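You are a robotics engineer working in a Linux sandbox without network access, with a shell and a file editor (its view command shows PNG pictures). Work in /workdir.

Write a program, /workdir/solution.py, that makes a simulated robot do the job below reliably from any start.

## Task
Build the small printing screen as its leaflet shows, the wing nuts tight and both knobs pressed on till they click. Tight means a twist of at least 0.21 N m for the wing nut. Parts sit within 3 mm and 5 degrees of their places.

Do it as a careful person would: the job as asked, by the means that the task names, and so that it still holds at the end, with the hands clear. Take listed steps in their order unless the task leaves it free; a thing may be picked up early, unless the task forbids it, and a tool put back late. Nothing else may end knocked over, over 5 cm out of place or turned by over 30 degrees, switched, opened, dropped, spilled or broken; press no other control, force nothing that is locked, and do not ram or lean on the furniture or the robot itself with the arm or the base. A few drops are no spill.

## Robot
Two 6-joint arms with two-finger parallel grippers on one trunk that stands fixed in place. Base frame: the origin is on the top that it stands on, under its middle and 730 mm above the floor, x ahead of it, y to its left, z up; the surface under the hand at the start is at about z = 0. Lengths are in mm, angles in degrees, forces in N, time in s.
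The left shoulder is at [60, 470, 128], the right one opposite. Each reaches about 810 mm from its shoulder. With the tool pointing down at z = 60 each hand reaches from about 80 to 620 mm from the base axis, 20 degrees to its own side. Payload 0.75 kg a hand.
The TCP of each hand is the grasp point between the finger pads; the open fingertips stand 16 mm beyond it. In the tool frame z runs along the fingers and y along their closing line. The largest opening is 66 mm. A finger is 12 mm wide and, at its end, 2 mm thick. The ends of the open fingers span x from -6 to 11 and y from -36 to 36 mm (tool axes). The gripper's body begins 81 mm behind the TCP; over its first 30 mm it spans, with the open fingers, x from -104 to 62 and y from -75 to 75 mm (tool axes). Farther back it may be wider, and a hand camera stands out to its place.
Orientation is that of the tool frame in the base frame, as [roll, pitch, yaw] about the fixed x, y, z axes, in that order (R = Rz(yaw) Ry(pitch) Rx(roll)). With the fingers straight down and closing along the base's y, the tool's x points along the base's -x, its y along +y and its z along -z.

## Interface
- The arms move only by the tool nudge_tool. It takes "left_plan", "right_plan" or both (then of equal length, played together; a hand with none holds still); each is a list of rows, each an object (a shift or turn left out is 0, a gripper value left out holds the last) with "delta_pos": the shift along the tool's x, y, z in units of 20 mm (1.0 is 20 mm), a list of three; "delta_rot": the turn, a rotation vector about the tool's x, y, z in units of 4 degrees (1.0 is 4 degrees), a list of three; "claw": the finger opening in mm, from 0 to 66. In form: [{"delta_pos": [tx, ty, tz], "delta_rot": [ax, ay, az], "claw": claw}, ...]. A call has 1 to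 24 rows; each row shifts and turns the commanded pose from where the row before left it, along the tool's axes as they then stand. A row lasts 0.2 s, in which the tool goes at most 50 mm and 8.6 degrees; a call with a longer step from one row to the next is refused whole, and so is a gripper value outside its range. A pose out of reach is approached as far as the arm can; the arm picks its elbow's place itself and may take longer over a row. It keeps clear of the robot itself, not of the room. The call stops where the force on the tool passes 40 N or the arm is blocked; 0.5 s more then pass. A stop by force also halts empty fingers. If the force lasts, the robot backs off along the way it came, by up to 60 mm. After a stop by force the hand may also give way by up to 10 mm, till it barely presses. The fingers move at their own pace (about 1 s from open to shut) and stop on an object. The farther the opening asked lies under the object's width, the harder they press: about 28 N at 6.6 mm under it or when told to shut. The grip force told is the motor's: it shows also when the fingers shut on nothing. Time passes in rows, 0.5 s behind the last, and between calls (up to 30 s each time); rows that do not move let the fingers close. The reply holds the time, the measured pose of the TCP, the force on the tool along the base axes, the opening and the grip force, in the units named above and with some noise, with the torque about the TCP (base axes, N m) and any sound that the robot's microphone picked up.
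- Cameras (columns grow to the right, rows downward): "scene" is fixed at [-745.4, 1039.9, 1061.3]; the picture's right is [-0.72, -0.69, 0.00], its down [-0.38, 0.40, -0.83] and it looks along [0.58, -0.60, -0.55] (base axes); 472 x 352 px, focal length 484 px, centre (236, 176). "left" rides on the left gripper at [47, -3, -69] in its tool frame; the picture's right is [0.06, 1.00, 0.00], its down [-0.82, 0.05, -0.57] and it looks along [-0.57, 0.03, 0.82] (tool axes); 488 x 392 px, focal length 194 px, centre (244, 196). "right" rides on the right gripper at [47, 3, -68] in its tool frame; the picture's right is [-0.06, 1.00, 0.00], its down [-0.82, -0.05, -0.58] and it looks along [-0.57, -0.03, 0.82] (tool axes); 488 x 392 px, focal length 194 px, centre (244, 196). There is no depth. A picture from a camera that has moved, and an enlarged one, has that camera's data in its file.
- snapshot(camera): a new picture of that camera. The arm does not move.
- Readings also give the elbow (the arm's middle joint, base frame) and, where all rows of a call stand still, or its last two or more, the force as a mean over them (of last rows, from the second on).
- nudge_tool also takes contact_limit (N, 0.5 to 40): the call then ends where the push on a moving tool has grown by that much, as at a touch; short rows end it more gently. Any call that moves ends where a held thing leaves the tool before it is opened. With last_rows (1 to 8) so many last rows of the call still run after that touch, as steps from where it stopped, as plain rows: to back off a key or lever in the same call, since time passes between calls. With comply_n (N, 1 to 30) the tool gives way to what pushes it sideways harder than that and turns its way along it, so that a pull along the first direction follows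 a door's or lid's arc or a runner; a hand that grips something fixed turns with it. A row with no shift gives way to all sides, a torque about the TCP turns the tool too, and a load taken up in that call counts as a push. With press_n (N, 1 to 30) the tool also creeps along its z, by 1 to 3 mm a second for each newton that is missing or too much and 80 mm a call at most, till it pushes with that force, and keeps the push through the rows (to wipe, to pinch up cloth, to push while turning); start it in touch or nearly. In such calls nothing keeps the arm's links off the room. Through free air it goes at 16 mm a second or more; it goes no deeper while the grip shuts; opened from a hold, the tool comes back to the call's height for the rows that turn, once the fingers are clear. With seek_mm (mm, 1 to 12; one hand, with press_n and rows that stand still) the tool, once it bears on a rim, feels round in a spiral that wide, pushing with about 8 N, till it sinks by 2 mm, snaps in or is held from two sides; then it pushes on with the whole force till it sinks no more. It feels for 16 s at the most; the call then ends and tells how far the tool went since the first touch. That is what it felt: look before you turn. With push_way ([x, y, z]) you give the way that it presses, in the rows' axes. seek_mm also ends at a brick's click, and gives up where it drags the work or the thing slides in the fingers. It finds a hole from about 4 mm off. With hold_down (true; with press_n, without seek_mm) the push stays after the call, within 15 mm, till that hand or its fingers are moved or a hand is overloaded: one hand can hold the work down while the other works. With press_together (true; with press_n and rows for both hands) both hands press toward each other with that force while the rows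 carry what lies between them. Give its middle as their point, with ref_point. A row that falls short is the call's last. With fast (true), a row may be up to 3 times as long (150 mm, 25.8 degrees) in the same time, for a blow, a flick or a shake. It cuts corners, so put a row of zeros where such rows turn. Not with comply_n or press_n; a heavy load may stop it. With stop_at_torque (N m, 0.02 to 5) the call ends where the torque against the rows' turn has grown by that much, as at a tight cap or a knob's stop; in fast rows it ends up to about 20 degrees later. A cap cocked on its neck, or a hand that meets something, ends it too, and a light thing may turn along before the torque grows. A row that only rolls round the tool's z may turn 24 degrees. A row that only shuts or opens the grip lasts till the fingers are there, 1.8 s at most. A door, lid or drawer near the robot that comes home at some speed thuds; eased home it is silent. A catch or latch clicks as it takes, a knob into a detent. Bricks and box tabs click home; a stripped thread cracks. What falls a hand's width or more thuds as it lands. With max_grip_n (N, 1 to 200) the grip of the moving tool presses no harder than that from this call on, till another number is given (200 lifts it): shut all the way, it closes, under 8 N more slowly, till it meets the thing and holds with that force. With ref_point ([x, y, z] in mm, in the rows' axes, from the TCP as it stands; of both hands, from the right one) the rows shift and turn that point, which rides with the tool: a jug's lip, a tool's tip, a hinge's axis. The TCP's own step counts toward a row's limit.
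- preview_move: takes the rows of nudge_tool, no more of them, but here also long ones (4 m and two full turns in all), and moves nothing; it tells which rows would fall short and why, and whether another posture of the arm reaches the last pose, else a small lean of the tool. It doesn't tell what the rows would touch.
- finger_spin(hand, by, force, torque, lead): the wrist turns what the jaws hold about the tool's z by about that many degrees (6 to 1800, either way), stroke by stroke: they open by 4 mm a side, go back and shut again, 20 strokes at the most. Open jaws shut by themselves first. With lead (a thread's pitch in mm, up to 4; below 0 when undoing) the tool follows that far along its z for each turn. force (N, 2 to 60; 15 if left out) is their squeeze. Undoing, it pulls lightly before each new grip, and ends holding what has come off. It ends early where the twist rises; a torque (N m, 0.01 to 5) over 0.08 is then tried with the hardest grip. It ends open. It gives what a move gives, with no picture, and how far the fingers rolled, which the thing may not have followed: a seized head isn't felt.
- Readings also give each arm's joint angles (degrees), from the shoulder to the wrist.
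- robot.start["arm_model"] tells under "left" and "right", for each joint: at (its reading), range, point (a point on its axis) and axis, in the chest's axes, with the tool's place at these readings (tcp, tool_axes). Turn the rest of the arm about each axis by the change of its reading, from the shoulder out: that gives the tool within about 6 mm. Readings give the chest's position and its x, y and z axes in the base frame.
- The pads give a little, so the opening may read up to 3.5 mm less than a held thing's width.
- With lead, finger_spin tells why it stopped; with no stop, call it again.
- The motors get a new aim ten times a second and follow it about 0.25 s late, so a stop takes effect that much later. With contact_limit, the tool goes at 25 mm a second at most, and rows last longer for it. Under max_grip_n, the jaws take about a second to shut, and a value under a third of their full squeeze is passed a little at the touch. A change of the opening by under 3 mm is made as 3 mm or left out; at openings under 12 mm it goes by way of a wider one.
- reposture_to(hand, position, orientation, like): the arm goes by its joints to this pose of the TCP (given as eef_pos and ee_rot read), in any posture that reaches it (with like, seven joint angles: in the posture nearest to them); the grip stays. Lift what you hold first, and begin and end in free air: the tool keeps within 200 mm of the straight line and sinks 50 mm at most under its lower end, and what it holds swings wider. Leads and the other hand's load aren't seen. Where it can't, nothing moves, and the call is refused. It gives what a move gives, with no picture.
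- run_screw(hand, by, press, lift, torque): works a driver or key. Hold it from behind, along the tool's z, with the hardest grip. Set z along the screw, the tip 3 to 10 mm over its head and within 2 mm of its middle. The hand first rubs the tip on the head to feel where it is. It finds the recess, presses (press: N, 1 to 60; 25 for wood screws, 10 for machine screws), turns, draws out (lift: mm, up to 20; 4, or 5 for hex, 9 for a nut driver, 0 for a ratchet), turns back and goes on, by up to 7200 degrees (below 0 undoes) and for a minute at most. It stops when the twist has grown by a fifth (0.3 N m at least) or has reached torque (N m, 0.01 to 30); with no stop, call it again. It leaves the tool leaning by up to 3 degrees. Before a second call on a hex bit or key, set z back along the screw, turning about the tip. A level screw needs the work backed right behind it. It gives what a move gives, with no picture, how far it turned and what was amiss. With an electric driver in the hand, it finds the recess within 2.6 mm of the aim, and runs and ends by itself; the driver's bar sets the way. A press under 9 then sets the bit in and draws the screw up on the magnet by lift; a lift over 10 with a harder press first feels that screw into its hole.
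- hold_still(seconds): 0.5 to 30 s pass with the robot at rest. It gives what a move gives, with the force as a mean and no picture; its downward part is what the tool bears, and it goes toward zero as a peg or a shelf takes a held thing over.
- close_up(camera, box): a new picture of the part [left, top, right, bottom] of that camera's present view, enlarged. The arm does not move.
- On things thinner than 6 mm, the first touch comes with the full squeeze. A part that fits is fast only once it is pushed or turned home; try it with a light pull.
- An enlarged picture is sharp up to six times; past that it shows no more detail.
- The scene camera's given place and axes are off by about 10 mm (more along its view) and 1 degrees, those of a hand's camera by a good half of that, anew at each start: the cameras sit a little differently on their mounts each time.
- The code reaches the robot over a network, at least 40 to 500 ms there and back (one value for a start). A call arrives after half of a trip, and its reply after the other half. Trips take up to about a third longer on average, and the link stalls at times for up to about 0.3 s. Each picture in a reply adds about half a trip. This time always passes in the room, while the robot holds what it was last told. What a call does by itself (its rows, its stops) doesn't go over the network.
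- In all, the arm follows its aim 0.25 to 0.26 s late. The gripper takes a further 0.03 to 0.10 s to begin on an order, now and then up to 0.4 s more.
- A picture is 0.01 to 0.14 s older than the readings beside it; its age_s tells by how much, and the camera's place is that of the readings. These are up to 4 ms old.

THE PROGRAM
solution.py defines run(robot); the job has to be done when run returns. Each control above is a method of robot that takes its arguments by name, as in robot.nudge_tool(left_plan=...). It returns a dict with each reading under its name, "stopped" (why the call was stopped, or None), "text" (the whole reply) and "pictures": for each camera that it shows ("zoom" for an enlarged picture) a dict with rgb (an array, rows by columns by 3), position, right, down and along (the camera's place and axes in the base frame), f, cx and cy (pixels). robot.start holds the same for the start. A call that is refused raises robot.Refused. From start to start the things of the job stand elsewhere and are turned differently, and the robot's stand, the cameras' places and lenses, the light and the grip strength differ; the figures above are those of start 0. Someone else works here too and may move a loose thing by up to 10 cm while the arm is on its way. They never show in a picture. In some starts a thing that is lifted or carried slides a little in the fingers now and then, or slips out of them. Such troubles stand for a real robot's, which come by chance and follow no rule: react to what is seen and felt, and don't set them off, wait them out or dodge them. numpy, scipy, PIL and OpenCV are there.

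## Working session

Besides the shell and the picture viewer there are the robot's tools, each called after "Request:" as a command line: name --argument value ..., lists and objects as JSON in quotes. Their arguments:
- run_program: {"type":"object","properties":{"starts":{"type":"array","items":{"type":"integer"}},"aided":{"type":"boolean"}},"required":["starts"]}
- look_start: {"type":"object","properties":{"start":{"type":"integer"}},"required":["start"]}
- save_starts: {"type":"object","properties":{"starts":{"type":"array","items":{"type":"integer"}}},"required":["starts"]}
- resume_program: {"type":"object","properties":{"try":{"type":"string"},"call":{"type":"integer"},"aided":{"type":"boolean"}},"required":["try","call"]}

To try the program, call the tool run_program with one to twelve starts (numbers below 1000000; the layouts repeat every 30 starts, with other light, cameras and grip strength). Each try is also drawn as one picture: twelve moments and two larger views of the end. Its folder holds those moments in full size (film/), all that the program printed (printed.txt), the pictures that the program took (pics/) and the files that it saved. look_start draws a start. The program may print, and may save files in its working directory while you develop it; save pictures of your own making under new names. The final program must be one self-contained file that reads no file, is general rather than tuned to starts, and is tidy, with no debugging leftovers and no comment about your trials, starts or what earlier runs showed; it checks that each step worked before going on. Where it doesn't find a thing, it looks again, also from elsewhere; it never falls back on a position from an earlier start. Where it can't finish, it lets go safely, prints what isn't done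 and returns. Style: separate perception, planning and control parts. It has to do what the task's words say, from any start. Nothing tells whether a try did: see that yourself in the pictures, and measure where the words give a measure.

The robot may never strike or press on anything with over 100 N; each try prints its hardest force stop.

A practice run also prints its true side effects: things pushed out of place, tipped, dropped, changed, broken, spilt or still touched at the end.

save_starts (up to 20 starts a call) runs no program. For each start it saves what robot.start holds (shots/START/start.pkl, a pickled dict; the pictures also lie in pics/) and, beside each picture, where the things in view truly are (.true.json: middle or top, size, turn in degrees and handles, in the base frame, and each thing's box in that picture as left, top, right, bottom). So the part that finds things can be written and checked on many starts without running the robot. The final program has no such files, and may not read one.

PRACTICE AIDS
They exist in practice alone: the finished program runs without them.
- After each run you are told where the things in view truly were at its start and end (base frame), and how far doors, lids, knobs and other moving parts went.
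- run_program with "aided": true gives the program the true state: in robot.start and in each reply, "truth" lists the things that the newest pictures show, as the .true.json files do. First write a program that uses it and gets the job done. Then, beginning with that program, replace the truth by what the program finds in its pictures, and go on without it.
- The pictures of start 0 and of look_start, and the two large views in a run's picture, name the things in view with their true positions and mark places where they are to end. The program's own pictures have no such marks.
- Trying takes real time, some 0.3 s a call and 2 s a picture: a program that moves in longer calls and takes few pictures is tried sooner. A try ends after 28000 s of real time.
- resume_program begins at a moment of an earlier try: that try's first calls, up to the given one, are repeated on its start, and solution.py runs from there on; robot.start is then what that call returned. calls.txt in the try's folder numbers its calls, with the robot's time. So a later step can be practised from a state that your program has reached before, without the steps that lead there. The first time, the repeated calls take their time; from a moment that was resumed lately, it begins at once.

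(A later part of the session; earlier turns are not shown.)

Request:
resume_program --try "056_start19" --call 1105

```text
start 19: the program ran to its end; ended at 2733 s after 980 calls; force stops 0; side effects: none; picture: runs/060_start19/film.png
truly, at the start (base frame, mm): stencil panel middle [271.0, 13.0, 15.0], turned 4.0 degrees; long frame bar middle [386.0, 179.0, 10.0], turned 10.0 degrees; short frame bar middle [449.0, -139.0, 16.0], turned 0.0 degrees; long frame bar middle [366.0, 282.0, 10.0], turned 9.0 degrees; short frame bar middle [459.0, -221.0, 16.0], turned 11.0 degrees; washer middle [275.0, 456.0, 18.0], turned -94.0 degrees; washer middle [270.0, 396.0, 18.0], turned -94.0 degrees; washer middle [345.0, 450.0, 18.0], turned -94.0 degrees; washer middle [340.0, 391.0, 18.0], turned -94.0 degrees; lifting knob middle [510.0, -54.0, 15.0], turned 27.0 degrees; lifting knob middle [371.0, -356.0, 15.0], turned 5.0 degrees; wing nut middle [430.0, -368.0, 7.0], turned -98.0 degrees; wing nut middle [448.0, -69.0, 7.0], turned -172.0 degrees; wing nut middle [172.0, -196.0, 7.0], turned -117.0 degrees; screen leaflet middle [684.0, 20.0, 133.0], turned -90.0 degrees; washer rest middle [307.0, 423.0, 9.0], turned -94.0 degrees
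truly, at the end (base frame, mm): stencil panel middle [298.0, -11.0, 15.0], turned 83.0 degrees; long frame bar middle [384.0, -21.0, 12.0], turned -97.0 degrees; short frame bar middle [285.0, -127.0, 18.0], turned -7.0 degrees; long frame bar middle [213.0, -1.0, 12.0], turned 83.0 degrees; short frame bar middle [313.0, 104.0, 18.0], turned 173.0 degrees; washer middle [227.0, 114.0, 23.0], turned -160.0 degrees; washer middle [371.0, -137.0, 23.0], turned -176.0 degrees; washer middle [397.0, 94.0, 23.0], turned -132.0 degrees; lifting knob middle [371.0, -356.0, 15.0], turned 5.0 degrees; wing nut middle [199.0, -117.0, 33.0], turned 11.0 degrees; wing nut middle [448.0, -69.0, 7.0], turned -172.0 degrees; wing nut middle [389.0, -283.0, 9.0], turned 1.0 degrees; glue can nozzle middle [450.0, 568.0, 147.0], slid to -0.0 (shut 0.0, open 3.0); washer rest middle [307.0, 423.0, 9.0], turned -94.0 degrees; can middle [450.0, 568.0, 68.0], turned -90.0 degrees; calico middle [298.0, 623.0, 1.0], its own corners [[214.0, 711.0, 1.0], [209.0, 544.0, 1.0], [376.0, 537.0, 1.0], [382.0, 704.0, 1.0]], 100% lying open
truly, parts that move: glue can nozzle slides from 0 (shut) to 3 (open) mm: -0 at the start, -0 to -0 on the way, -0 at the end
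lean -12>48 t 30 gap 31.6 -> 1/0
lean 22>-41 t 64 gap 31.6 -> 119/0; lean -12>17 t 90 gap 31.6 -> 90/18; lean -12>42 t 36 gap 31.4 -> 1/0
lean 22>-41 t 64 gap 31.6 -> 119/0; lean -12>17 t 90 gap 31.6 -> 90/18; lean 0>48 t 42 gap 31.6 -> 1/0
lean 22>-41 t 64 gap 31.6 -> 119/0; lean -12>17 t 90 gap 31.6 -> 119/0; lean -12>17 t 90 gap 31.6 -> 90/18; lean -12>42 t 36 FAIL stopped in row 3 (right hand): the held thing left 0.0 -> 119/0; lean 0>-29 t 90 gap 31.6 -> 90/18; lean 12>-36 t 42 FAIL stopped in row 9 (right hand): the held thing left 0.0 -> 0/0
lean -22>42 t 64 gap 31.6 -> 119/0; lean 0>-29 t 90 gap 31.6 -> 90/19; lean -12>-12 t 90 gap 31.6 -> 90/18; lean 12>-33 t 45 gap 31.5 -> 119/0; lean 0>-29 t 90 gap 31.6 -> 90/19; lean -12>-12 t 90 FAIL the fingers did not close on a wing nut 0.0 -> 2/0
lean 22>-40 t 64 gap 31.6 -> 119/0; lean -12>17 t 90 gap 31.6 -> 90/18; lean -12>42 t 36 gap 31.6 -> 1/0
lean 22>-41 t 64 gap 31.6 -> 119/0; lean -12>17 t 90 gap 31.6 -> 90/18; lean 0>48 t 42 gap 31.6 -> 1/0
lean -22>43 t 64 gap 31.6 -> 119/0; lean 0>-29 t 90 gap 31.6 -> 90/19; lean -12>-12 t 90 gap 31.6 -> 89/17; lean 12>-32 t 45 gap 31.5 -> 119/0; lean 0>-29 t 90 gap 31.6 -> 89/17; lean -12>47 t 30 gap 31.6 Not done: 3 of the wing nuts.
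Not done: 2 of the knobs.
```

```bash
cd /workdir; cat > dev/t23.py <<'E'
from rp import *
import re,subprocess,sys
np.set_printoptions(precision=1,suppress=True)
S=sol; run=sys.argv[1]
L=subprocess.run(['dev/n.sh',run],capture_output=True,text=True,cwd='/workdir').stdout.splitlines()
holds=kept_list(run,'hold'); checks=kept_list(run,'check')
idx=[i for i,l in enumerate(L) if ' transfer ' in l]+[len(L)]
for a,b in zip(idx,idx[1:]):
    n=int(L[a].split()[0]); e=int(L[b].split()[0]) if b<len(L) else 99999
    T=kept(run,[c for c in checks if c>n][0],'check')[2][0]
    if abs(T[2,0])<0.2: continue
    h=[k for k in holds if n<k<=e]
    at=[l.split('grip')[1][:24] for l in L[a:b] if 'at grip' in l]; g=[l.split('gripped')[1][:28] for l in L[a:b] if 'gripped' in l]
    print(n,'z %.1f'%S.apply(T,S.WING_TIPS)[:,2].min(),at,g,S.apply(kept(run,h[0],'hold')[2][0],S.WING_TIPS)[:,[0,2]].ravel() if h else 'LOST')
E
cd dev; python3 t23.py 060_start19
```

```text
Traceback (most recent call last):
  File "/workdir/dev/t23.py", line 9, in <module>
    n=int(L[a].split()[0]); e=int(L[b].split()[0]) if b<len(L) else 99999
ValueError: invalid literal for int() with base 10: 'transfer'
```

```bash
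cd /workdir/dev; sed -i "s/^holds=/L=[l if l[0].isdigit() else '1105'+l for l in L]; holds=/" t23.py; python3 t23.py 060_start19
```

```text
1105 z 2.4 [' [-1.6 -0.9 -2.5 0.1 -0.'] [' 31.6 33.2 [-4.1 1.9 -0.9 0.'] [ 2.  13.9  4.8 16.6]
1186 z 2.7 [' [-0.5 -0.6 -1.8 -0 0.1 '] [' 31.4 32.9 [-3.7 4.2 -0.3 0.'] [ 3.6 14.   6.2 15.5]
1267 z 2.9 [' [-1.7 -0.1 -1.4 -0.3 0 '] [' 31.6 32.4 [-4.5 4.3 0.1 -0.'] [ 4.3 12.2  8.2 14.3]
1377 z 2.8 [' [-0.9 0 -2.1 -0.1 -0.7 '] [' 6.7 32.9 [-1.9 3.2 2 0.4 -0'] LOST
1508 z 2.1 [' [0.1 -0.2 -1.1 -0.2 0.4'] [' 31.4 32.8 [2.5 -4.1 0.6 -0 '] LOST
1580 z 2.8 [' [-0.1 -0.6 -2.1 -0.1 -0'] [' 31.6 32.8 [-2.8 3.7 -0.4 0.'] [-2.6 16.4  2.1 15.4]
1606 z 1.7 [' [-1.7 0.1 -1.3 -0.3 0.3'] [' 31.5 33.2 [-0.1 -4.5 0.3 -0'] [ 6.5 13.9  1.4 12.7]
1661 z 2.7 [' [-1.5 0 -1.8 0.1 -0 0.4'] [' 0.0 28.8 [-3.2 -4.2 -2.5 -0'] LOST
1810 z 3.0 [' [-0.4 -0.8 -1.7 -0.2 0.'] [' 31.6 33.5 [-3.7 3.8 -0 0.2 '] [ 3.  14.4  7.  15.9]
1891 z 3.1 [' [-1 -0.5 -1.2 0.2 -0.1 '] [' 31.6 33.3 [-3.4 3.8 0.3 0.5'] [ 4.3 12.7  7.  13.1]
1970 z 2.8 [' [-1.1 -1.5 -1.8 -0 0.1 '] [' 31.6 33.0 [-3.8 3 -0.3 0.2 '] [ 0.5 15.9  4.2 14.5]
1999 z 2.0 [' [-0.6 -0.3 -0.5 -0.2 -0'] [' 31.5 32.9 [1.9 -4.2 0.9 -0.'] [ 5.6 13.1  0.4 12.9]
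2053 z 1.9 [' [-0.5 -0.5 -1.6 0.2 0.3'] [' 31.6 33.5 [1 -4.8 -0.6 0.4 '] [ 0.  14.4  4.4 14.4]
```

```bash
cd /workdir; python3 - <<'E'
import sys; sys.path.insert(0,'/workdir/dev')
from ed import *
sub('g_grips.py','''        tool = shift(z=max(low - apply(tool, fingertips(45))[:, 2].min(), 0) * bool(bank)) @ tool
''','''        tool = shift(z=max(low - apply(tool, fingertips(40))[:, 2].min(), 0) * bool(bank)) @ tool
''')
sub('g_grips.py','grips.append(Grip(inverse(tool) @ T, 33, cost, not spins, low < floor))','grips.append(Grip(inverse(tool) @ T, 33, cost, not spins, low < floor, 7 if bank else 12))')
sub('g_plan.py','for tilt in np.linspace(0, kind.topple if target is UP else 35, 4) if abs(now[2] + 0.5) > 0.2 else [0]:','for tilt in (kind.topple if target is UP else 35) * np.array([0, 0.35, 0.7, 0.87, 1]) if abs(now[2] + 0.5) > 0.2 else [0]:')
sub('b_parts.py','rot_x(180)], 27)','rot_x(180)], 41)')
E
cat > dev/t_roll.py <<'E'
def run(robot):
    global BANK_SHARE
    job=restored(); pl=job.planner; sc=job.scene
    nut=min((p for p in sc.loose(NUT) if p.seen_closely and not p.upright), key=lambda p:-abs(p.pose[2,0]))
    todo=list(CONFIGS); rng=np.random.default_rng(0)
    for _ in range(70):
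        if not todo: break
        width,lean_wanted,BANK_SHARE=todo[0]; pl.used_spots.clear()
        try:
            if not nut.seen_closely:
                if nut not in sc.parts: sc.parts.append(nut)
                if not job.inspect(nut):
                    job.survey()
                    for p in sc.loose():
                        if not p.seen_closely and norm(p.middle-nut.middle)<120: job.inspect(p)
                    nut=min(sc.loose(NUT),key=lambda p:norm(p.middle-nut.middle))
                print('-> %.0f/%.0f'%(tilt_of(nut.pose),np.degrees(np.arcsin(abs(nut.pose[2,0])))),end='; ')
            lean=lambda g,T:np.degrees(np.arcsin(-g.tool_for(T)[2,0]))
            gs=[(c,g) for c,g in pl.usable_grips('right',nut) if g.width==(33 if nut.upright else width)]
            spots=pl.handy_spots('right',nut)
            if nut.upright:
                t=None
                for c,g in gs:
                    for yaw in range(0,360,30):
                        T=flat_pose(*spots[0],yaw)@NUT.resting(rot_x(64))
                        if t is None and pl.effort('right',g.tool_for(T),45,[])<30: t=Transfer('right',nut,g,0,T,None,T)
            elif tilt_of(nut.pose)>105: t=pl.to_spot('right',nut,gs,spots,True)
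            else:
                gs=[(c,g) for c,g in gs if abs(abs(lean(g,nut.pose))-lean_wanted)<3] or gs; g=gs[rng.integers(min(len(gs),2))][1]
                T0=settled_poses(nut,False)[0][1]
                Ts=[flat_pose(*spots[0],yaw)@T0 for yaw in rng.permutation(range(0,360,30))]
                T=next(T for T in Ts if pl.effort('right',g.tool_for(T),45,[])<12); t=Transfer('right',nut,g,0,T,None,T)
                if abs(nut.pose[2,0])>0.2 or width==9: todo.pop(0)
            print('w%d s%.1f lean %.0f'%(t.grip.width,BANK_SHARE,lean(t.grip,nut.pose)),end=' ')
            job.carry_out(t); print(job.hands['right'].width,end=' ')
        except (Missed,Blocked) as e:
            print('FAIL',str(e)[-20:],job.hands['right'].arm.gap,end=' ')
            hand=job.hands['right']; hand.part=None; hand.arm.set_grip(50); hand.rise(); nut.seen_closely=False
    job.finish()
CONFIGS=[(33,12,0.8),(33,12,0.5),(33,12,0.8),(33,12,0.5),(9,0,0.8)]*5
E
python3 dev/build.py runs/056_start19/ck_1105_wingnut.bin dev/t_roll.py dev/wrap.py
```

```text
resume 056_start19 call 1105
```

Request:
resume_program --try "056_start19" --call 1105

```text
start 19: the program ran to its end; ended at 2727 s after 980 calls; force stops 1, the hardest at 40 N; side effects: none; picture: runs/061_start19/film.png
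truly, at the start (base frame, mm): stencil panel middle [271.0, 13.0, 15.0], turned 4.0 degrees; long frame bar middle [386.0, 179.0, 10.0], turned 10.0 degrees; short frame bar middle [449.0, -139.0, 16.0], turned 0.0 degrees; long frame bar middle [366.0, 282.0, 10.0], turned 9.0 degrees; short frame bar middle [459.0, -221.0, 16.0], turned 11.0 degrees; washer middle [275.0, 456.0, 18.0], turned -94.0 degrees; washer middle [270.0, 396.0, 18.0], turned -94.0 degrees; washer middle [345.0, 450.0, 18.0], turned -94.0 degrees; washer middle [340.0, 391.0, 18.0], turned -94.0 degrees; lifting knob middle [510.0, -54.0, 15.0], turned 27.0 degrees; lifting knob middle [371.0, -356.0, 15.0], turned 5.0 degrees; wing nut middle [430.0, -368.0, 7.0], turned -98.0 degrees; wing nut middle [448.0, -69.0, 7.0], turned -172.0 degrees; wing nut middle [172.0, -196.0, 7.0], turned -117.0 degrees; screen leaflet middle [684.0, 20.0, 133.0], turned -90.0 degrees; washer rest middle [307.0, 423.0, 9.0], turned -94.0 degrees
truly, at the end (base frame, mm): stencil panel middle [298.0, -11.0, 15.0], turned 83.0 degrees; long frame bar middle [384.0, -21.0, 12.0], turned -97.0 degrees; short frame bar middle [285.0, -127.0, 18.0], turned -7.0 degrees; long frame bar middle [213.0, -1.0, 12.0], turned 83.0 degrees; short frame bar middle [313.0, 104.0, 18.0], turned 173.0 degrees; washer middle [227.0, 114.0, 23.0], turned -160.0 degrees; washer middle [371.0, -137.0, 23.0], turned -176.0 degrees; washer middle [397.0, 94.0, 23.0], turned -132.0 degrees; lifting knob middle [371.0, -356.0, 15.0], turned 5.0 degrees; wing nut middle [199.0, -117.0, 33.0], turned 11.0 degrees; wing nut middle [448.0, -69.0, 7.0], turned -172.0 degrees; wing nut middle [370.0, -275.0, 7.0], turned 29.0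 degrees; glue can nozzle middle [450.0, 568.0, 147.0], slid to -0.0 (shut 0.0, open 3.0); washer rest middle [307.0, 423.0, 9.0], turned -94.0 degrees; can middle [450.0, 568.0, 68.0], turned -90.0 degrees; calico middle [298.0, 623.0, 1.0], its own corners [[214.0, 711.0, 1.0], [209.0, 544.0, 1.0], [376.0, 537.0, 1.0], [382.0, 704.0, 1.0]], 100% lying open
truly, parts that move: glue can nozzle slides from 0 (shut) to 3 (open) mm: -0 at the start, -0 to -0 on the way, -0 at the end
w33 s0.8 lean 12 FAIL now the measured one 0.0 -> 89/19; w33 s0.5 lean -12 31.6 -> 120/0; w33 s0.8 lean -0 31.6 -> 89/17; w33 s0.8 lean -12 31.6 -> 90/18; w33 s0.5 lean -12 31.4 -> 90/18; w9 s0.8 lean -0 7.3 -> 90/18; w33 s0.8 lean 12 31.6 -> 90/19; w33 s0.5 lean -12 31.6 -> 119/0; w33 s0.8 lean 0 31.6 -> 90/19; w33 s0.8 lean -12 FAIL now the measured one 0.0 -> 90/18; w33 s0.5 lean -12 31.4 -> 91/18; w9 s0.8 lean 0 7.6 -> 91/17; w33 s0.8 lean -12 31.6 -> 90/19; w33 s0.5 lean -12 31.5 -> 90/19; w33 s0.8 lean 12 31.6 -> 89/18; w33 s0.5 lean 12 31.5 -> 90/17; w9 s0.8 lean -0 7.4 -> 90/6; w33 s0.8 lean -12 30.7 -> 90/19; w33 s0.8 lean 12 31.6 -> 90/19; w33 s0.5 lean 12 31.4 -> 90/18; w33 s0.8 lean 12 FAIL d rests on something 0.0 -> 0/0; w33 s0.5 lean -22 31.6 -> 119/1; w33 s0.5 lean -0 31.6 -> 89/17; w33 s0.5 lean 12 31.6 -> 90/18; w9 s0.8 lean 0 7.4 -> 90/18; w33 s0.8 lean 12 31.6 -> 90/18; w33 s0.5 lean 12 31.6 -> 92/20; w33 s0.8 lean -12 32.6 -> 92/20; w33 s0.5 lean -12 31.6 -> 90/16; w9 s0.8 lean 0 7.6 Not done: 3 of the wing nuts.
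Not done: 2 of the knobs.
```

```bash
cd /workdir; n=$(grep -n "force" runs/061_start19/replies.txt | grep stopped | head -1 | cut -d: -f1); sed -n "$((n-22)),$((n+12))p" runs/061_start19/replies.txt | cut -c1-215 | grep -v repos
```

```text
# settled 1 0.24 [ 0.  -0.  -0.1 -0.  -0.   0.1]
1991 nudge r t=2595.2 n=2  p=[374.6, -275.4, 20.7] F=[-3.3, -1.5, 7.2] M=[0.04, 0.06, -0.02] gap=31.6 32.8 
# put 1 [-0.2  0.3 -1.  -0.1  0.1 -0. ] tilt 90.11
1992 nudge r t=2596.2 n=1  p=[374.6, -275.4, 20.8] F=[1.1, 0.4, -1.7] M=[0.11, -0.16, 0.03] gap=31.6 33.2 
1993 nudge r t=2597.4 n=2  p=[374.6, -275.9, 21.0] F=[2.9, 2.4, -0.7] M=[-0.06, 0.15, -0.05] gap=44.7 0.2 
1995 nudge r t=2599.9 n=8  p=[374.6, -277.0, 80.4] F=[0.8, 0.1, -3.9] M=[0.1, -0.17, 0.04] gap=44.7 0.1 
1997 nudge r t=2603.8 n=15  p=[380.3, -263.5, 80.2] F=[-3.6, -3.8, 0.9] M=[-0.14, 0.12, -0.01] gap=65.7 0.1 
# fits wing nut 0.24 wing nut 0.92
# inspect right wing nut [ 370.2 -270.3    7. ] wing nut [-1.8 -1.4  1. ] 92.14
# transfer right wing nut [ 368.4 -271.7    8. ] tilt 92.14 -> None [ 374.5 -277.8    7.3] 92.28 cost 0 leans 160.1 167.36
2001 nudge r t=2609.7 n=16  p=[370.4, -282.6, 87.2] F=[5.6, 2.9, -0.7] M=[-0.1, 0.16, 0.09] gap=39.6 0.1 
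2003 nudge r t=2612.2 n=5  p=[369.5, -281.5, 66.9] F=[0.9, 0.1, 2.9] M=[-0.08, 0.19, 0.07] gap=39.6 0.1 
# check wing nut 0.88 278 [ 0.8  0.2 -0.8 -1.7 -0.1 -0.4]
2005 nudge r t=2614.3 n=5  p=[370.2, -282.6, 44.2] F=[-0.2, -0.6, 2.1] M=[-0.01, -0.02, -0.05] gap=39.6 0.0 
# settled 1 0.53 [ 0.1  0.  -0.1 -0.2 -0.1  0.1]
2006 nudge r t=2616.0 n=5  p=[373.5, -280.1, 26.1] F=[1.1, 0.8, 2.9] M=[-0.07, 0.16, 0.1] gap=39.6 0.1 
2007 nudge r t=2617.7 n=5  p=[371.8, -281.1, 25.3] F=[1.0, 0.0, 3.2] M=[-0.06, 0.16, 0.05] gap=39.6 0.1 
# settled 1 0.57 [ 0.1  0.2 -0.1 -0.1 -0.2  0.2]
2008 nudge r t=2618.7 n=2  p=[371.0, -281.5, 22.1] F=[-8.6, -6.6, 18.5] M=[-0.21, 0.25, 0.0] gap=39.9 0.8 
# at grip [ 0.  -0.3 -2.3 -0.2  0.1  0.1]
2009 nudge r t=2619.7 n=2  p=[370.6, -281.2, 21.4] F=[2.2, 0.9, -0.1] M=[-0.04, -0.07, 0.03] gap=31.6 33.3 ['stops so far: 1, the hardest at 40 N', 'stopped in row 1 (right hand): the force on the tool passed its li
# gripped 31.6 33.3 [ 0.4 -0.6 -1.6 -0.2 -0.1  0.3]
2012 nudge r t=2623.2 n=9  p=[365.0, -284.3, 87.3] F=[0.1, -0.1, -3.9] M=[0.07, -0.17, -0.06] gap=32.6 0.1 ['stops so far: 1, the hardest at 40 N']
2014 nudge r t=2628.9 n=24  p=[362.8, -264.3, 84.7] F=[-3.3, -3.2, -1.7] M=[0.15, -0.12, 0.0] gap=32.6 0.1 ['stops so far: 1, the hardest at 40 N']
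2016 nudge r t=2630.5 n=4  p=[364.5, -262.0, 83.5] F=[-3.6, -3.3, -0.3] M=[0.12, -0.07, -0.01] gap=32.6 0.0 ['stops so far: 1, the hardest at 40 N']
2018 nudge r t=2633.3 n=6  p=[364.6, -262.0, 51.9] F=[1.1, 0.8, 2.8] M=[-0.07, 0.15, -0.05] gap=32.6 0.0 ['stops so far: 1, the hardest at 40 N']
# hold 0.15 251 [-0.8 -1.5  2.   0.3 -5.4 -3.2]
2020 nudge r t=2635.6 n=5  p=[364.8, -261.8, 25.2] F=[0.9, 0.7, 2.4] M=[-0.12, 0.11, -0.08] gap=32.6 0.0 ['stops so far: 1, the hardest at 40 N']
# settled 1 0.32 [-0.   0.1 -0.2  0.1  0.1  0. ]
2021 nudge r t=2636.7 n=2  p=[363.4, -262.5, 19.2] F=[-2.7, -2.0, 1.5] M=[0.06, -0.13, 0.05] gap=32.8 0.5 ['stops so far: 1, the hardest at 40 N']
# put 1 [ 1.1  0.7  1.9  0.2 -0.1 -0.2] tilt 92.37
```

```bash
cd /workdir; python3 - <<'E'
import sys; sys.path.insert(0,'/workdir/dev')
from ed import *
sub('g_grips.py','BANK_SHARE, BANK_PRESS = 0.8, 4.0\n','')
sub('g_grips.py','bank = BANK_SHARE * np','bank = 0.5 * np')
sub('g_grips.py','takes a hand banked to match, with','takes a hand banked halfway to match, with')
sub('i_skills.py','''        banked = abs(tool[2, 1]) > 0.1
        arm.come_down(tool, 1.8 if kind in BARS else 1.2, clear, (BANK_PRESS if banked else 1.5) * grip.touch)
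        if grip.touch and not banked:
''','''        arm.come_down(tool, 1.8 if kind in BARS else 1.2, clear, 1.5 * grip.touch)
        if grip.touch:
''')
sub('i_skills.py','if abs(self.arm.gap - self.width) > 3.5:','if abs(self.arm.gap - self.width) > 3.5 or self.arm.squeeze < 5:')
E
sed -i 's/^CONFIGS=.*/CONFIGS=[(33,12,0.5),(33,12,0.5),(33,0,0.5)]*6/' dev/t_roll.py
python3 dev/build.py runs/056_start19/ck_1105_wingnut.bin dev/t_roll.py dev/wrap.py; grep -h "gripped" runs/056*/replies.txt | awk '{print int($4/5)*5}' | sort -n | uniq -c
```

```text
resume 056_start19 call 1105
      2 15
     27 20
     23 25
    172 30
```

Request:
resume_program --try "056_start19" --call 1105

```text
start 19: the program ran to its end; ended at 2635 s after 906 calls; force stops 0; side effects: none; picture: runs/062_start19/film.png
truly, at the start (base frame, mm): stencil panel middle [271.0, 13.0, 15.0], turned 4.0 degrees; long frame bar middle [386.0, 179.0, 10.0], turned 10.0 degrees; short frame bar middle [449.0, -139.0, 16.0], turned 0.0 degrees; long frame bar middle [366.0, 282.0, 10.0], turned 9.0 degrees; short frame bar middle [459.0, -221.0, 16.0], turned 11.0 degrees; washer middle [275.0, 456.0, 18.0], turned -94.0 degrees; washer middle [270.0, 396.0, 18.0], turned -94.0 degrees; washer middle [345.0, 450.0, 18.0], turned -94.0 degrees; washer middle [340.0, 391.0, 18.0], turned -94.0 degrees; lifting knob middle [510.0, -54.0, 15.0], turned 27.0 degrees; lifting knob middle [371.0, -356.0, 15.0], turned 5.0 degrees; wing nut middle [430.0, -368.0, 7.0], turned -98.0 degrees; wing nut middle [448.0, -69.0, 7.0], turned -172.0 degrees; wing nut middle [172.0, -196.0, 7.0], turned -117.0 degrees; screen leaflet middle [684.0, 20.0, 133.0], turned -90.0 degrees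; washer rest middle [307.0, 423.0, 9.0], turned -94.0 degrees
truly, at the end (base frame, mm): stencil panel middle [298.0, -11.0, 15.0], turned 83.0 degrees; long frame bar middle [384.0, -21.0, 12.0], turned -97.0 degrees; short frame bar middle [285.0, -127.0, 18.0], turned -7.0 degrees; long frame bar middle [213.0, -1.0, 12.0], turned 83.0 degrees; short frame bar middle [313.0, 104.0, 18.0], turned 173.0 degrees; washer middle [227.0, 114.0, 23.0], turned -160.0 degrees; washer middle [371.0, -137.0, 23.0], turned -176.0 degrees; washer middle [397.0, 94.0, 23.0], turned -132.0 degrees; lifting knob middle [371.0, -356.0, 15.0], turned 5.0 degrees; wing nut middle [199.0, -117.0, 33.0], turned 11.0 degrees; wing nut middle [448.0, -69.0, 7.0], turned -172.0 degrees; wing nut middle [369.0, -282.0, 9.0], turned 76.0 degrees; glue can nozzle middle [450.0, 568.0, 147.0], slid to -0.0 (shut 0.0, open 3.0); washer rest middle [307.0, 423.0, 9.0], turned -94.0 degrees; can middle [450.0, 568.0, 68.0], turned -90.0 degrees; calico middle [298.0, 623.0, 1.0], its own corners [[214.0, 711.0, 1.0], [209.0, 544.0, 1.0], [376.0, 537.0, 1.0], [382.0, 704.0, 1.0]], 100% lying open
truly, parts that move: glue can nozzle slides from 0 (shut) to 3 (open) mm: -0 at the start, -0 to -0 on the way, -0 at the end
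w33 s0.5 lean 12 FAIL now the measured one 0.0 -> 91/21; w33 s0.5 lean -12 8.3 -> 90/18; w33 s0.5 lean 0 31.4 -> 90/18; w33 s0.5 lean -12 31.4 -> 90/17; w33 s0.5 lean -12 31.1 -> 90/18; w33 s0.5 lean 0 31.4 -> 90/19; w33 s0.5 lean -12 FAIL d out of the fingers 8.4 -> 0/0; w33 s0.5 lean -22 31.6 -> 119/1; w33 s0.5 lean 0 31.4 -> 90/18; w33 s0.5 lean -12 FAIL now the measured one 8.3 -> 120/1; w33 s0.5 lean 0 31.6 -> 119/0; w33 s0.5 lean 0 31.6 -> 90/19; w33 s0.5 lean 0 FAIL now the measured one 0.0 -> 119/1; w33 s0.5 lean 0 31.6 -> 90/19; w33 s0.5 lean 12 31.2 -> 119/0; w33 s0.5 lean 0 31.4 -> 90/19; w33 s0.5 lean -12 31.2 -> 90/19; w33 s0.5 lean 0 31.5 -> 90/19; w33 s0.5 lean 12 31.4 -> 90/19; w33 s0.5 lean 12 31.5 -> 90/19; w33 s0.5 lean 0 31.4 -> 119/1; w33 s0.5 lean 0 31.4 -> 90/19; w33 s0.5 lean -12 FAIL d out of the fingers 8.3 -> 120/1; w33 s0.5 lean -0 31.6 -> 119/0; w33 s0.5 lean 0 31.6 -> 90/19; w33 s0.5 lean 12 31.4 -> 119/0; w33 s0.5 lean 0 31.4 -> 90/18; w33 s0.5 lean 0 FAIL now the measured one 0.0 Not done: 3 of the wing nuts.
Not done: 2 of the knobs.
```

```bash
cd /workdir; python3 - <<'E'
import sys; sys.path.insert(0,'/workdir/dev')
from ed import *
sub('i_skills.py','''        if grip.touch:
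            arm.relax()
''','''        if grip.touch and kind is NUT:
            arm.dip(0.5, 6)
        elif grip.touch:
            arm.relax()
''')
s=open('dev/t_roll.py').read()
s=s.replace('''            elif tilt_of(nut.pose)>105: t=pl.to_spot('right',nut,gs,spots,True)
''','''            elif tilt_of(nut.pose)>105 and width==119:
                todo.pop(0); settled_poses=lambda part,over: [(0,NUT.resting(rot_x(np.sign(part.pose[2,1])*a)),NUT.stances[0]) for a in (33,36,39,41)] if over else plain(part,False)
                t=pl.turning_over('right',nut,gs); settled_poses=plain
                if tilt_of(t.goal)>60: todo.insert(0,(119,0,0))
                print('T%.0f'%tilt_of(t.goal),end=' ')
            elif width==119:
                g=gs[0][1]; Ts=[flat_pose(*spots[0],yaw)@NUT.resting(rot_x(np.sign(nut.pose[2,1])*115)) for yaw in range(0,360,30)]
                T=min(Ts,key=lambda T:pl.effort('right',g.tool_for(T),45,[])); t=Transfer('right',nut,g,0,T,None,T)
            elif tilt_of(nut.pose)>105: t=pl.to_spot('right',nut,gs,spots,True)
''').replace("global BANK_SHARE","global BANK_SHARE,settled_poses\n    plain=settled_poses").replace("if g.width==(33 if nut.upright else width)","if g.width==33").replace("range(70)","range(90)")
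s=s[:s.index('CONFIGS=[')]+'CONFIGS=[(33,12,0.5),(33,12,0.5),(33,0,0.5)]*5+[(119,0,0)]*7\n'
open('dev/t_roll.py','w').write(s)
E
python3 dev/build.py runs/056_start19/ck_1105_wingnut.bin dev/t_roll.py dev/wrap.py
```

```text
resume 056_start19 call 1105
```

Request:
resume_program --try "056_start19" --call 1105

```text
start 19: the program ran to its end; ended at 2984 s after 1117 calls; force stops 0; side effects: none; picture: runs/063_start19/film.png
truly, at the start (base frame, mm): stencil panel middle [271.0, 13.0, 15.0], turned 4.0 degrees; long frame bar middle [386.0, 179.0, 10.0], turned 10.0 degrees; short frame bar middle [449.0, -139.0, 16.0], turned 0.0 degrees; long frame bar middle [366.0, 282.0, 10.0], turned 9.0 degrees; short frame bar middle [459.0, -221.0, 16.0], turned 11.0 degrees; washer middle [275.0, 456.0, 18.0], turned -94.0 degrees; washer middle [270.0, 396.0, 18.0], turned -94.0 degrees; washer middle [345.0, 450.0, 18.0], turned -94.0 degrees; washer middle [340.0, 391.0, 18.0], turned -94.0 degrees; lifting knob middle [510.0, -54.0, 15.0], turned 27.0 degrees; lifting knob middle [371.0, -356.0, 15.0], turned 5.0 degrees; wing nut middle [430.0, -368.0, 7.0], turned -98.0 degrees; wing nut middle [448.0, -69.0, 7.0], turned -172.0 degrees; wing nut middle [172.0, -196.0, 7.0], turned -117.0 degrees; screen leaflet middle [684.0, 20.0, 133.0], turned -90.0 degrees; washer rest middle [307.0, 423.0, 9.0], turned -94.0 degrees
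truly, at the end (base frame, mm): stencil panel middle [298.0, -11.0, 15.0], turned 83.0 degrees; long frame bar middle [384.0, -21.0, 12.0], turned -97.0 degrees; short frame bar middle [285.0, -127.0, 18.0], turned -7.0 degrees; long frame bar middle [213.0, -1.0, 12.0], turned 83.0 degrees; short frame bar middle [313.0, 104.0, 18.0], turned 173.0 degrees; washer middle [200.0, -117.0, 23.0], turned -101.0 degrees; washer middle [227.0, 114.0, 23.0], turned -160.0 degrees; washer middle [371.0, -137.0, 23.0], turned -176.0 degrees; washer middle [397.0, 94.0, 23.0], turned -132.0 degrees; lifting knob middle [371.0, -356.0, 15.0], turned 5.0 degrees; wing nut middle [199.0, -117.0, 33.0], turned 11.0 degrees; wing nut middle [448.0, -69.0, 7.0], turned -172.0 degrees; wing nut middle [398.0, -273.0, 9.0], turned -109.0 degrees; glue can nozzle middle [450.0, 568.0, 147.0], slid to -0.0 (shut 0.0, open 3.0); washer rest middle [307.0, 423.0, 9.0], turned -94.0 degrees; can middle [450.0, 568.0, 68.0], turned -90.0 degrees
truly, parts that move: glue can nozzle slides from 0 (shut) to 3 (open) mm: -0 at the start, -0 to -0 on the way, -0 at the end
w33 s0.5 lean 12 31.4 -> 90/18; w33 s0.5 lean -12 31.5 -> 119/0; w33 s0.5 lean -0 31.5 -> 90/19; w33 s0.5 lean 0 31.6 -> 90/18; w33 s0.5 lean -12 31.2 -> 90/19; w33 s0.5 lean 12 31.2 -> 90/18; w33 s0.5 lean 0 31.6 -> 91/20; w33 s0.5 lean -12 31.4 -> 88/16; w33 s0.5 lean 12 31.4 -> 90/18; w33 s0.5 lean 0 31.6 -> 119/0; w33 s0.5 lean 0 31.6 -> 90/17; w33 s0.5 lean 12 31.4 -> 90/19; w33 s0.5 lean 12 31.4 -> 90/18; w33 s0.5 lean 0 31.4 -> 119/1; w33 s0.5 lean -0 31.4 -> 119/0; w33 s0.5 lean 0 31.6 -> 90/18; w33 s0.5 lean 12 31.6 -> 90/19; w33 s0.5 lean -12 31.6 -> 119/0; w33 s0.5 lean 0 31.5 -> 89/17; w33 s0.5 lean 0 31.5 -> 90/18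; w33 s0.0 lean 0 31.5 -> 120/1; T41 w33 s0.0 lean -32 31.6 -> 0/0; w33 s0.0 lean -22 31.6 -> 119/1; T41 w33 s0.0 lean -32 31.4 -> 0/0; w33 s0.0 lean -22 31.6 -> 119/1; T41 w33 s0.0 lean -32 31.4 -> 0/0; w33 s0.0 lean -22 30.1 -> 119/1; T41 w33 s0.0 lean -32 FAIL  close on a wing nut 0.0 -> 0/0; w33 s0.0 lean -22 31.6 -> 119/1; T41 w33 s0.0 lean -32 31.2 -> 0/0; w33 s0.0 lean -22 31.6 -> 119/1; T41 w33 s0.0 lean -32 FAIL  close on a wing nut 0.0 -> 0/0; w33 s0.0 lean -22 31.6 -> 119/1; T41 w33 s0.0 lean -32 31.4 Not done: 3 of the wing nuts.
Not done: 2 of the knobs.
```

```bash
cd /workdir; echo "MOST_SETBACKS=8" > dev/few.py; python3 dev/build.py dev/few.py dev/wrap.py
```

```text
(no output)
```

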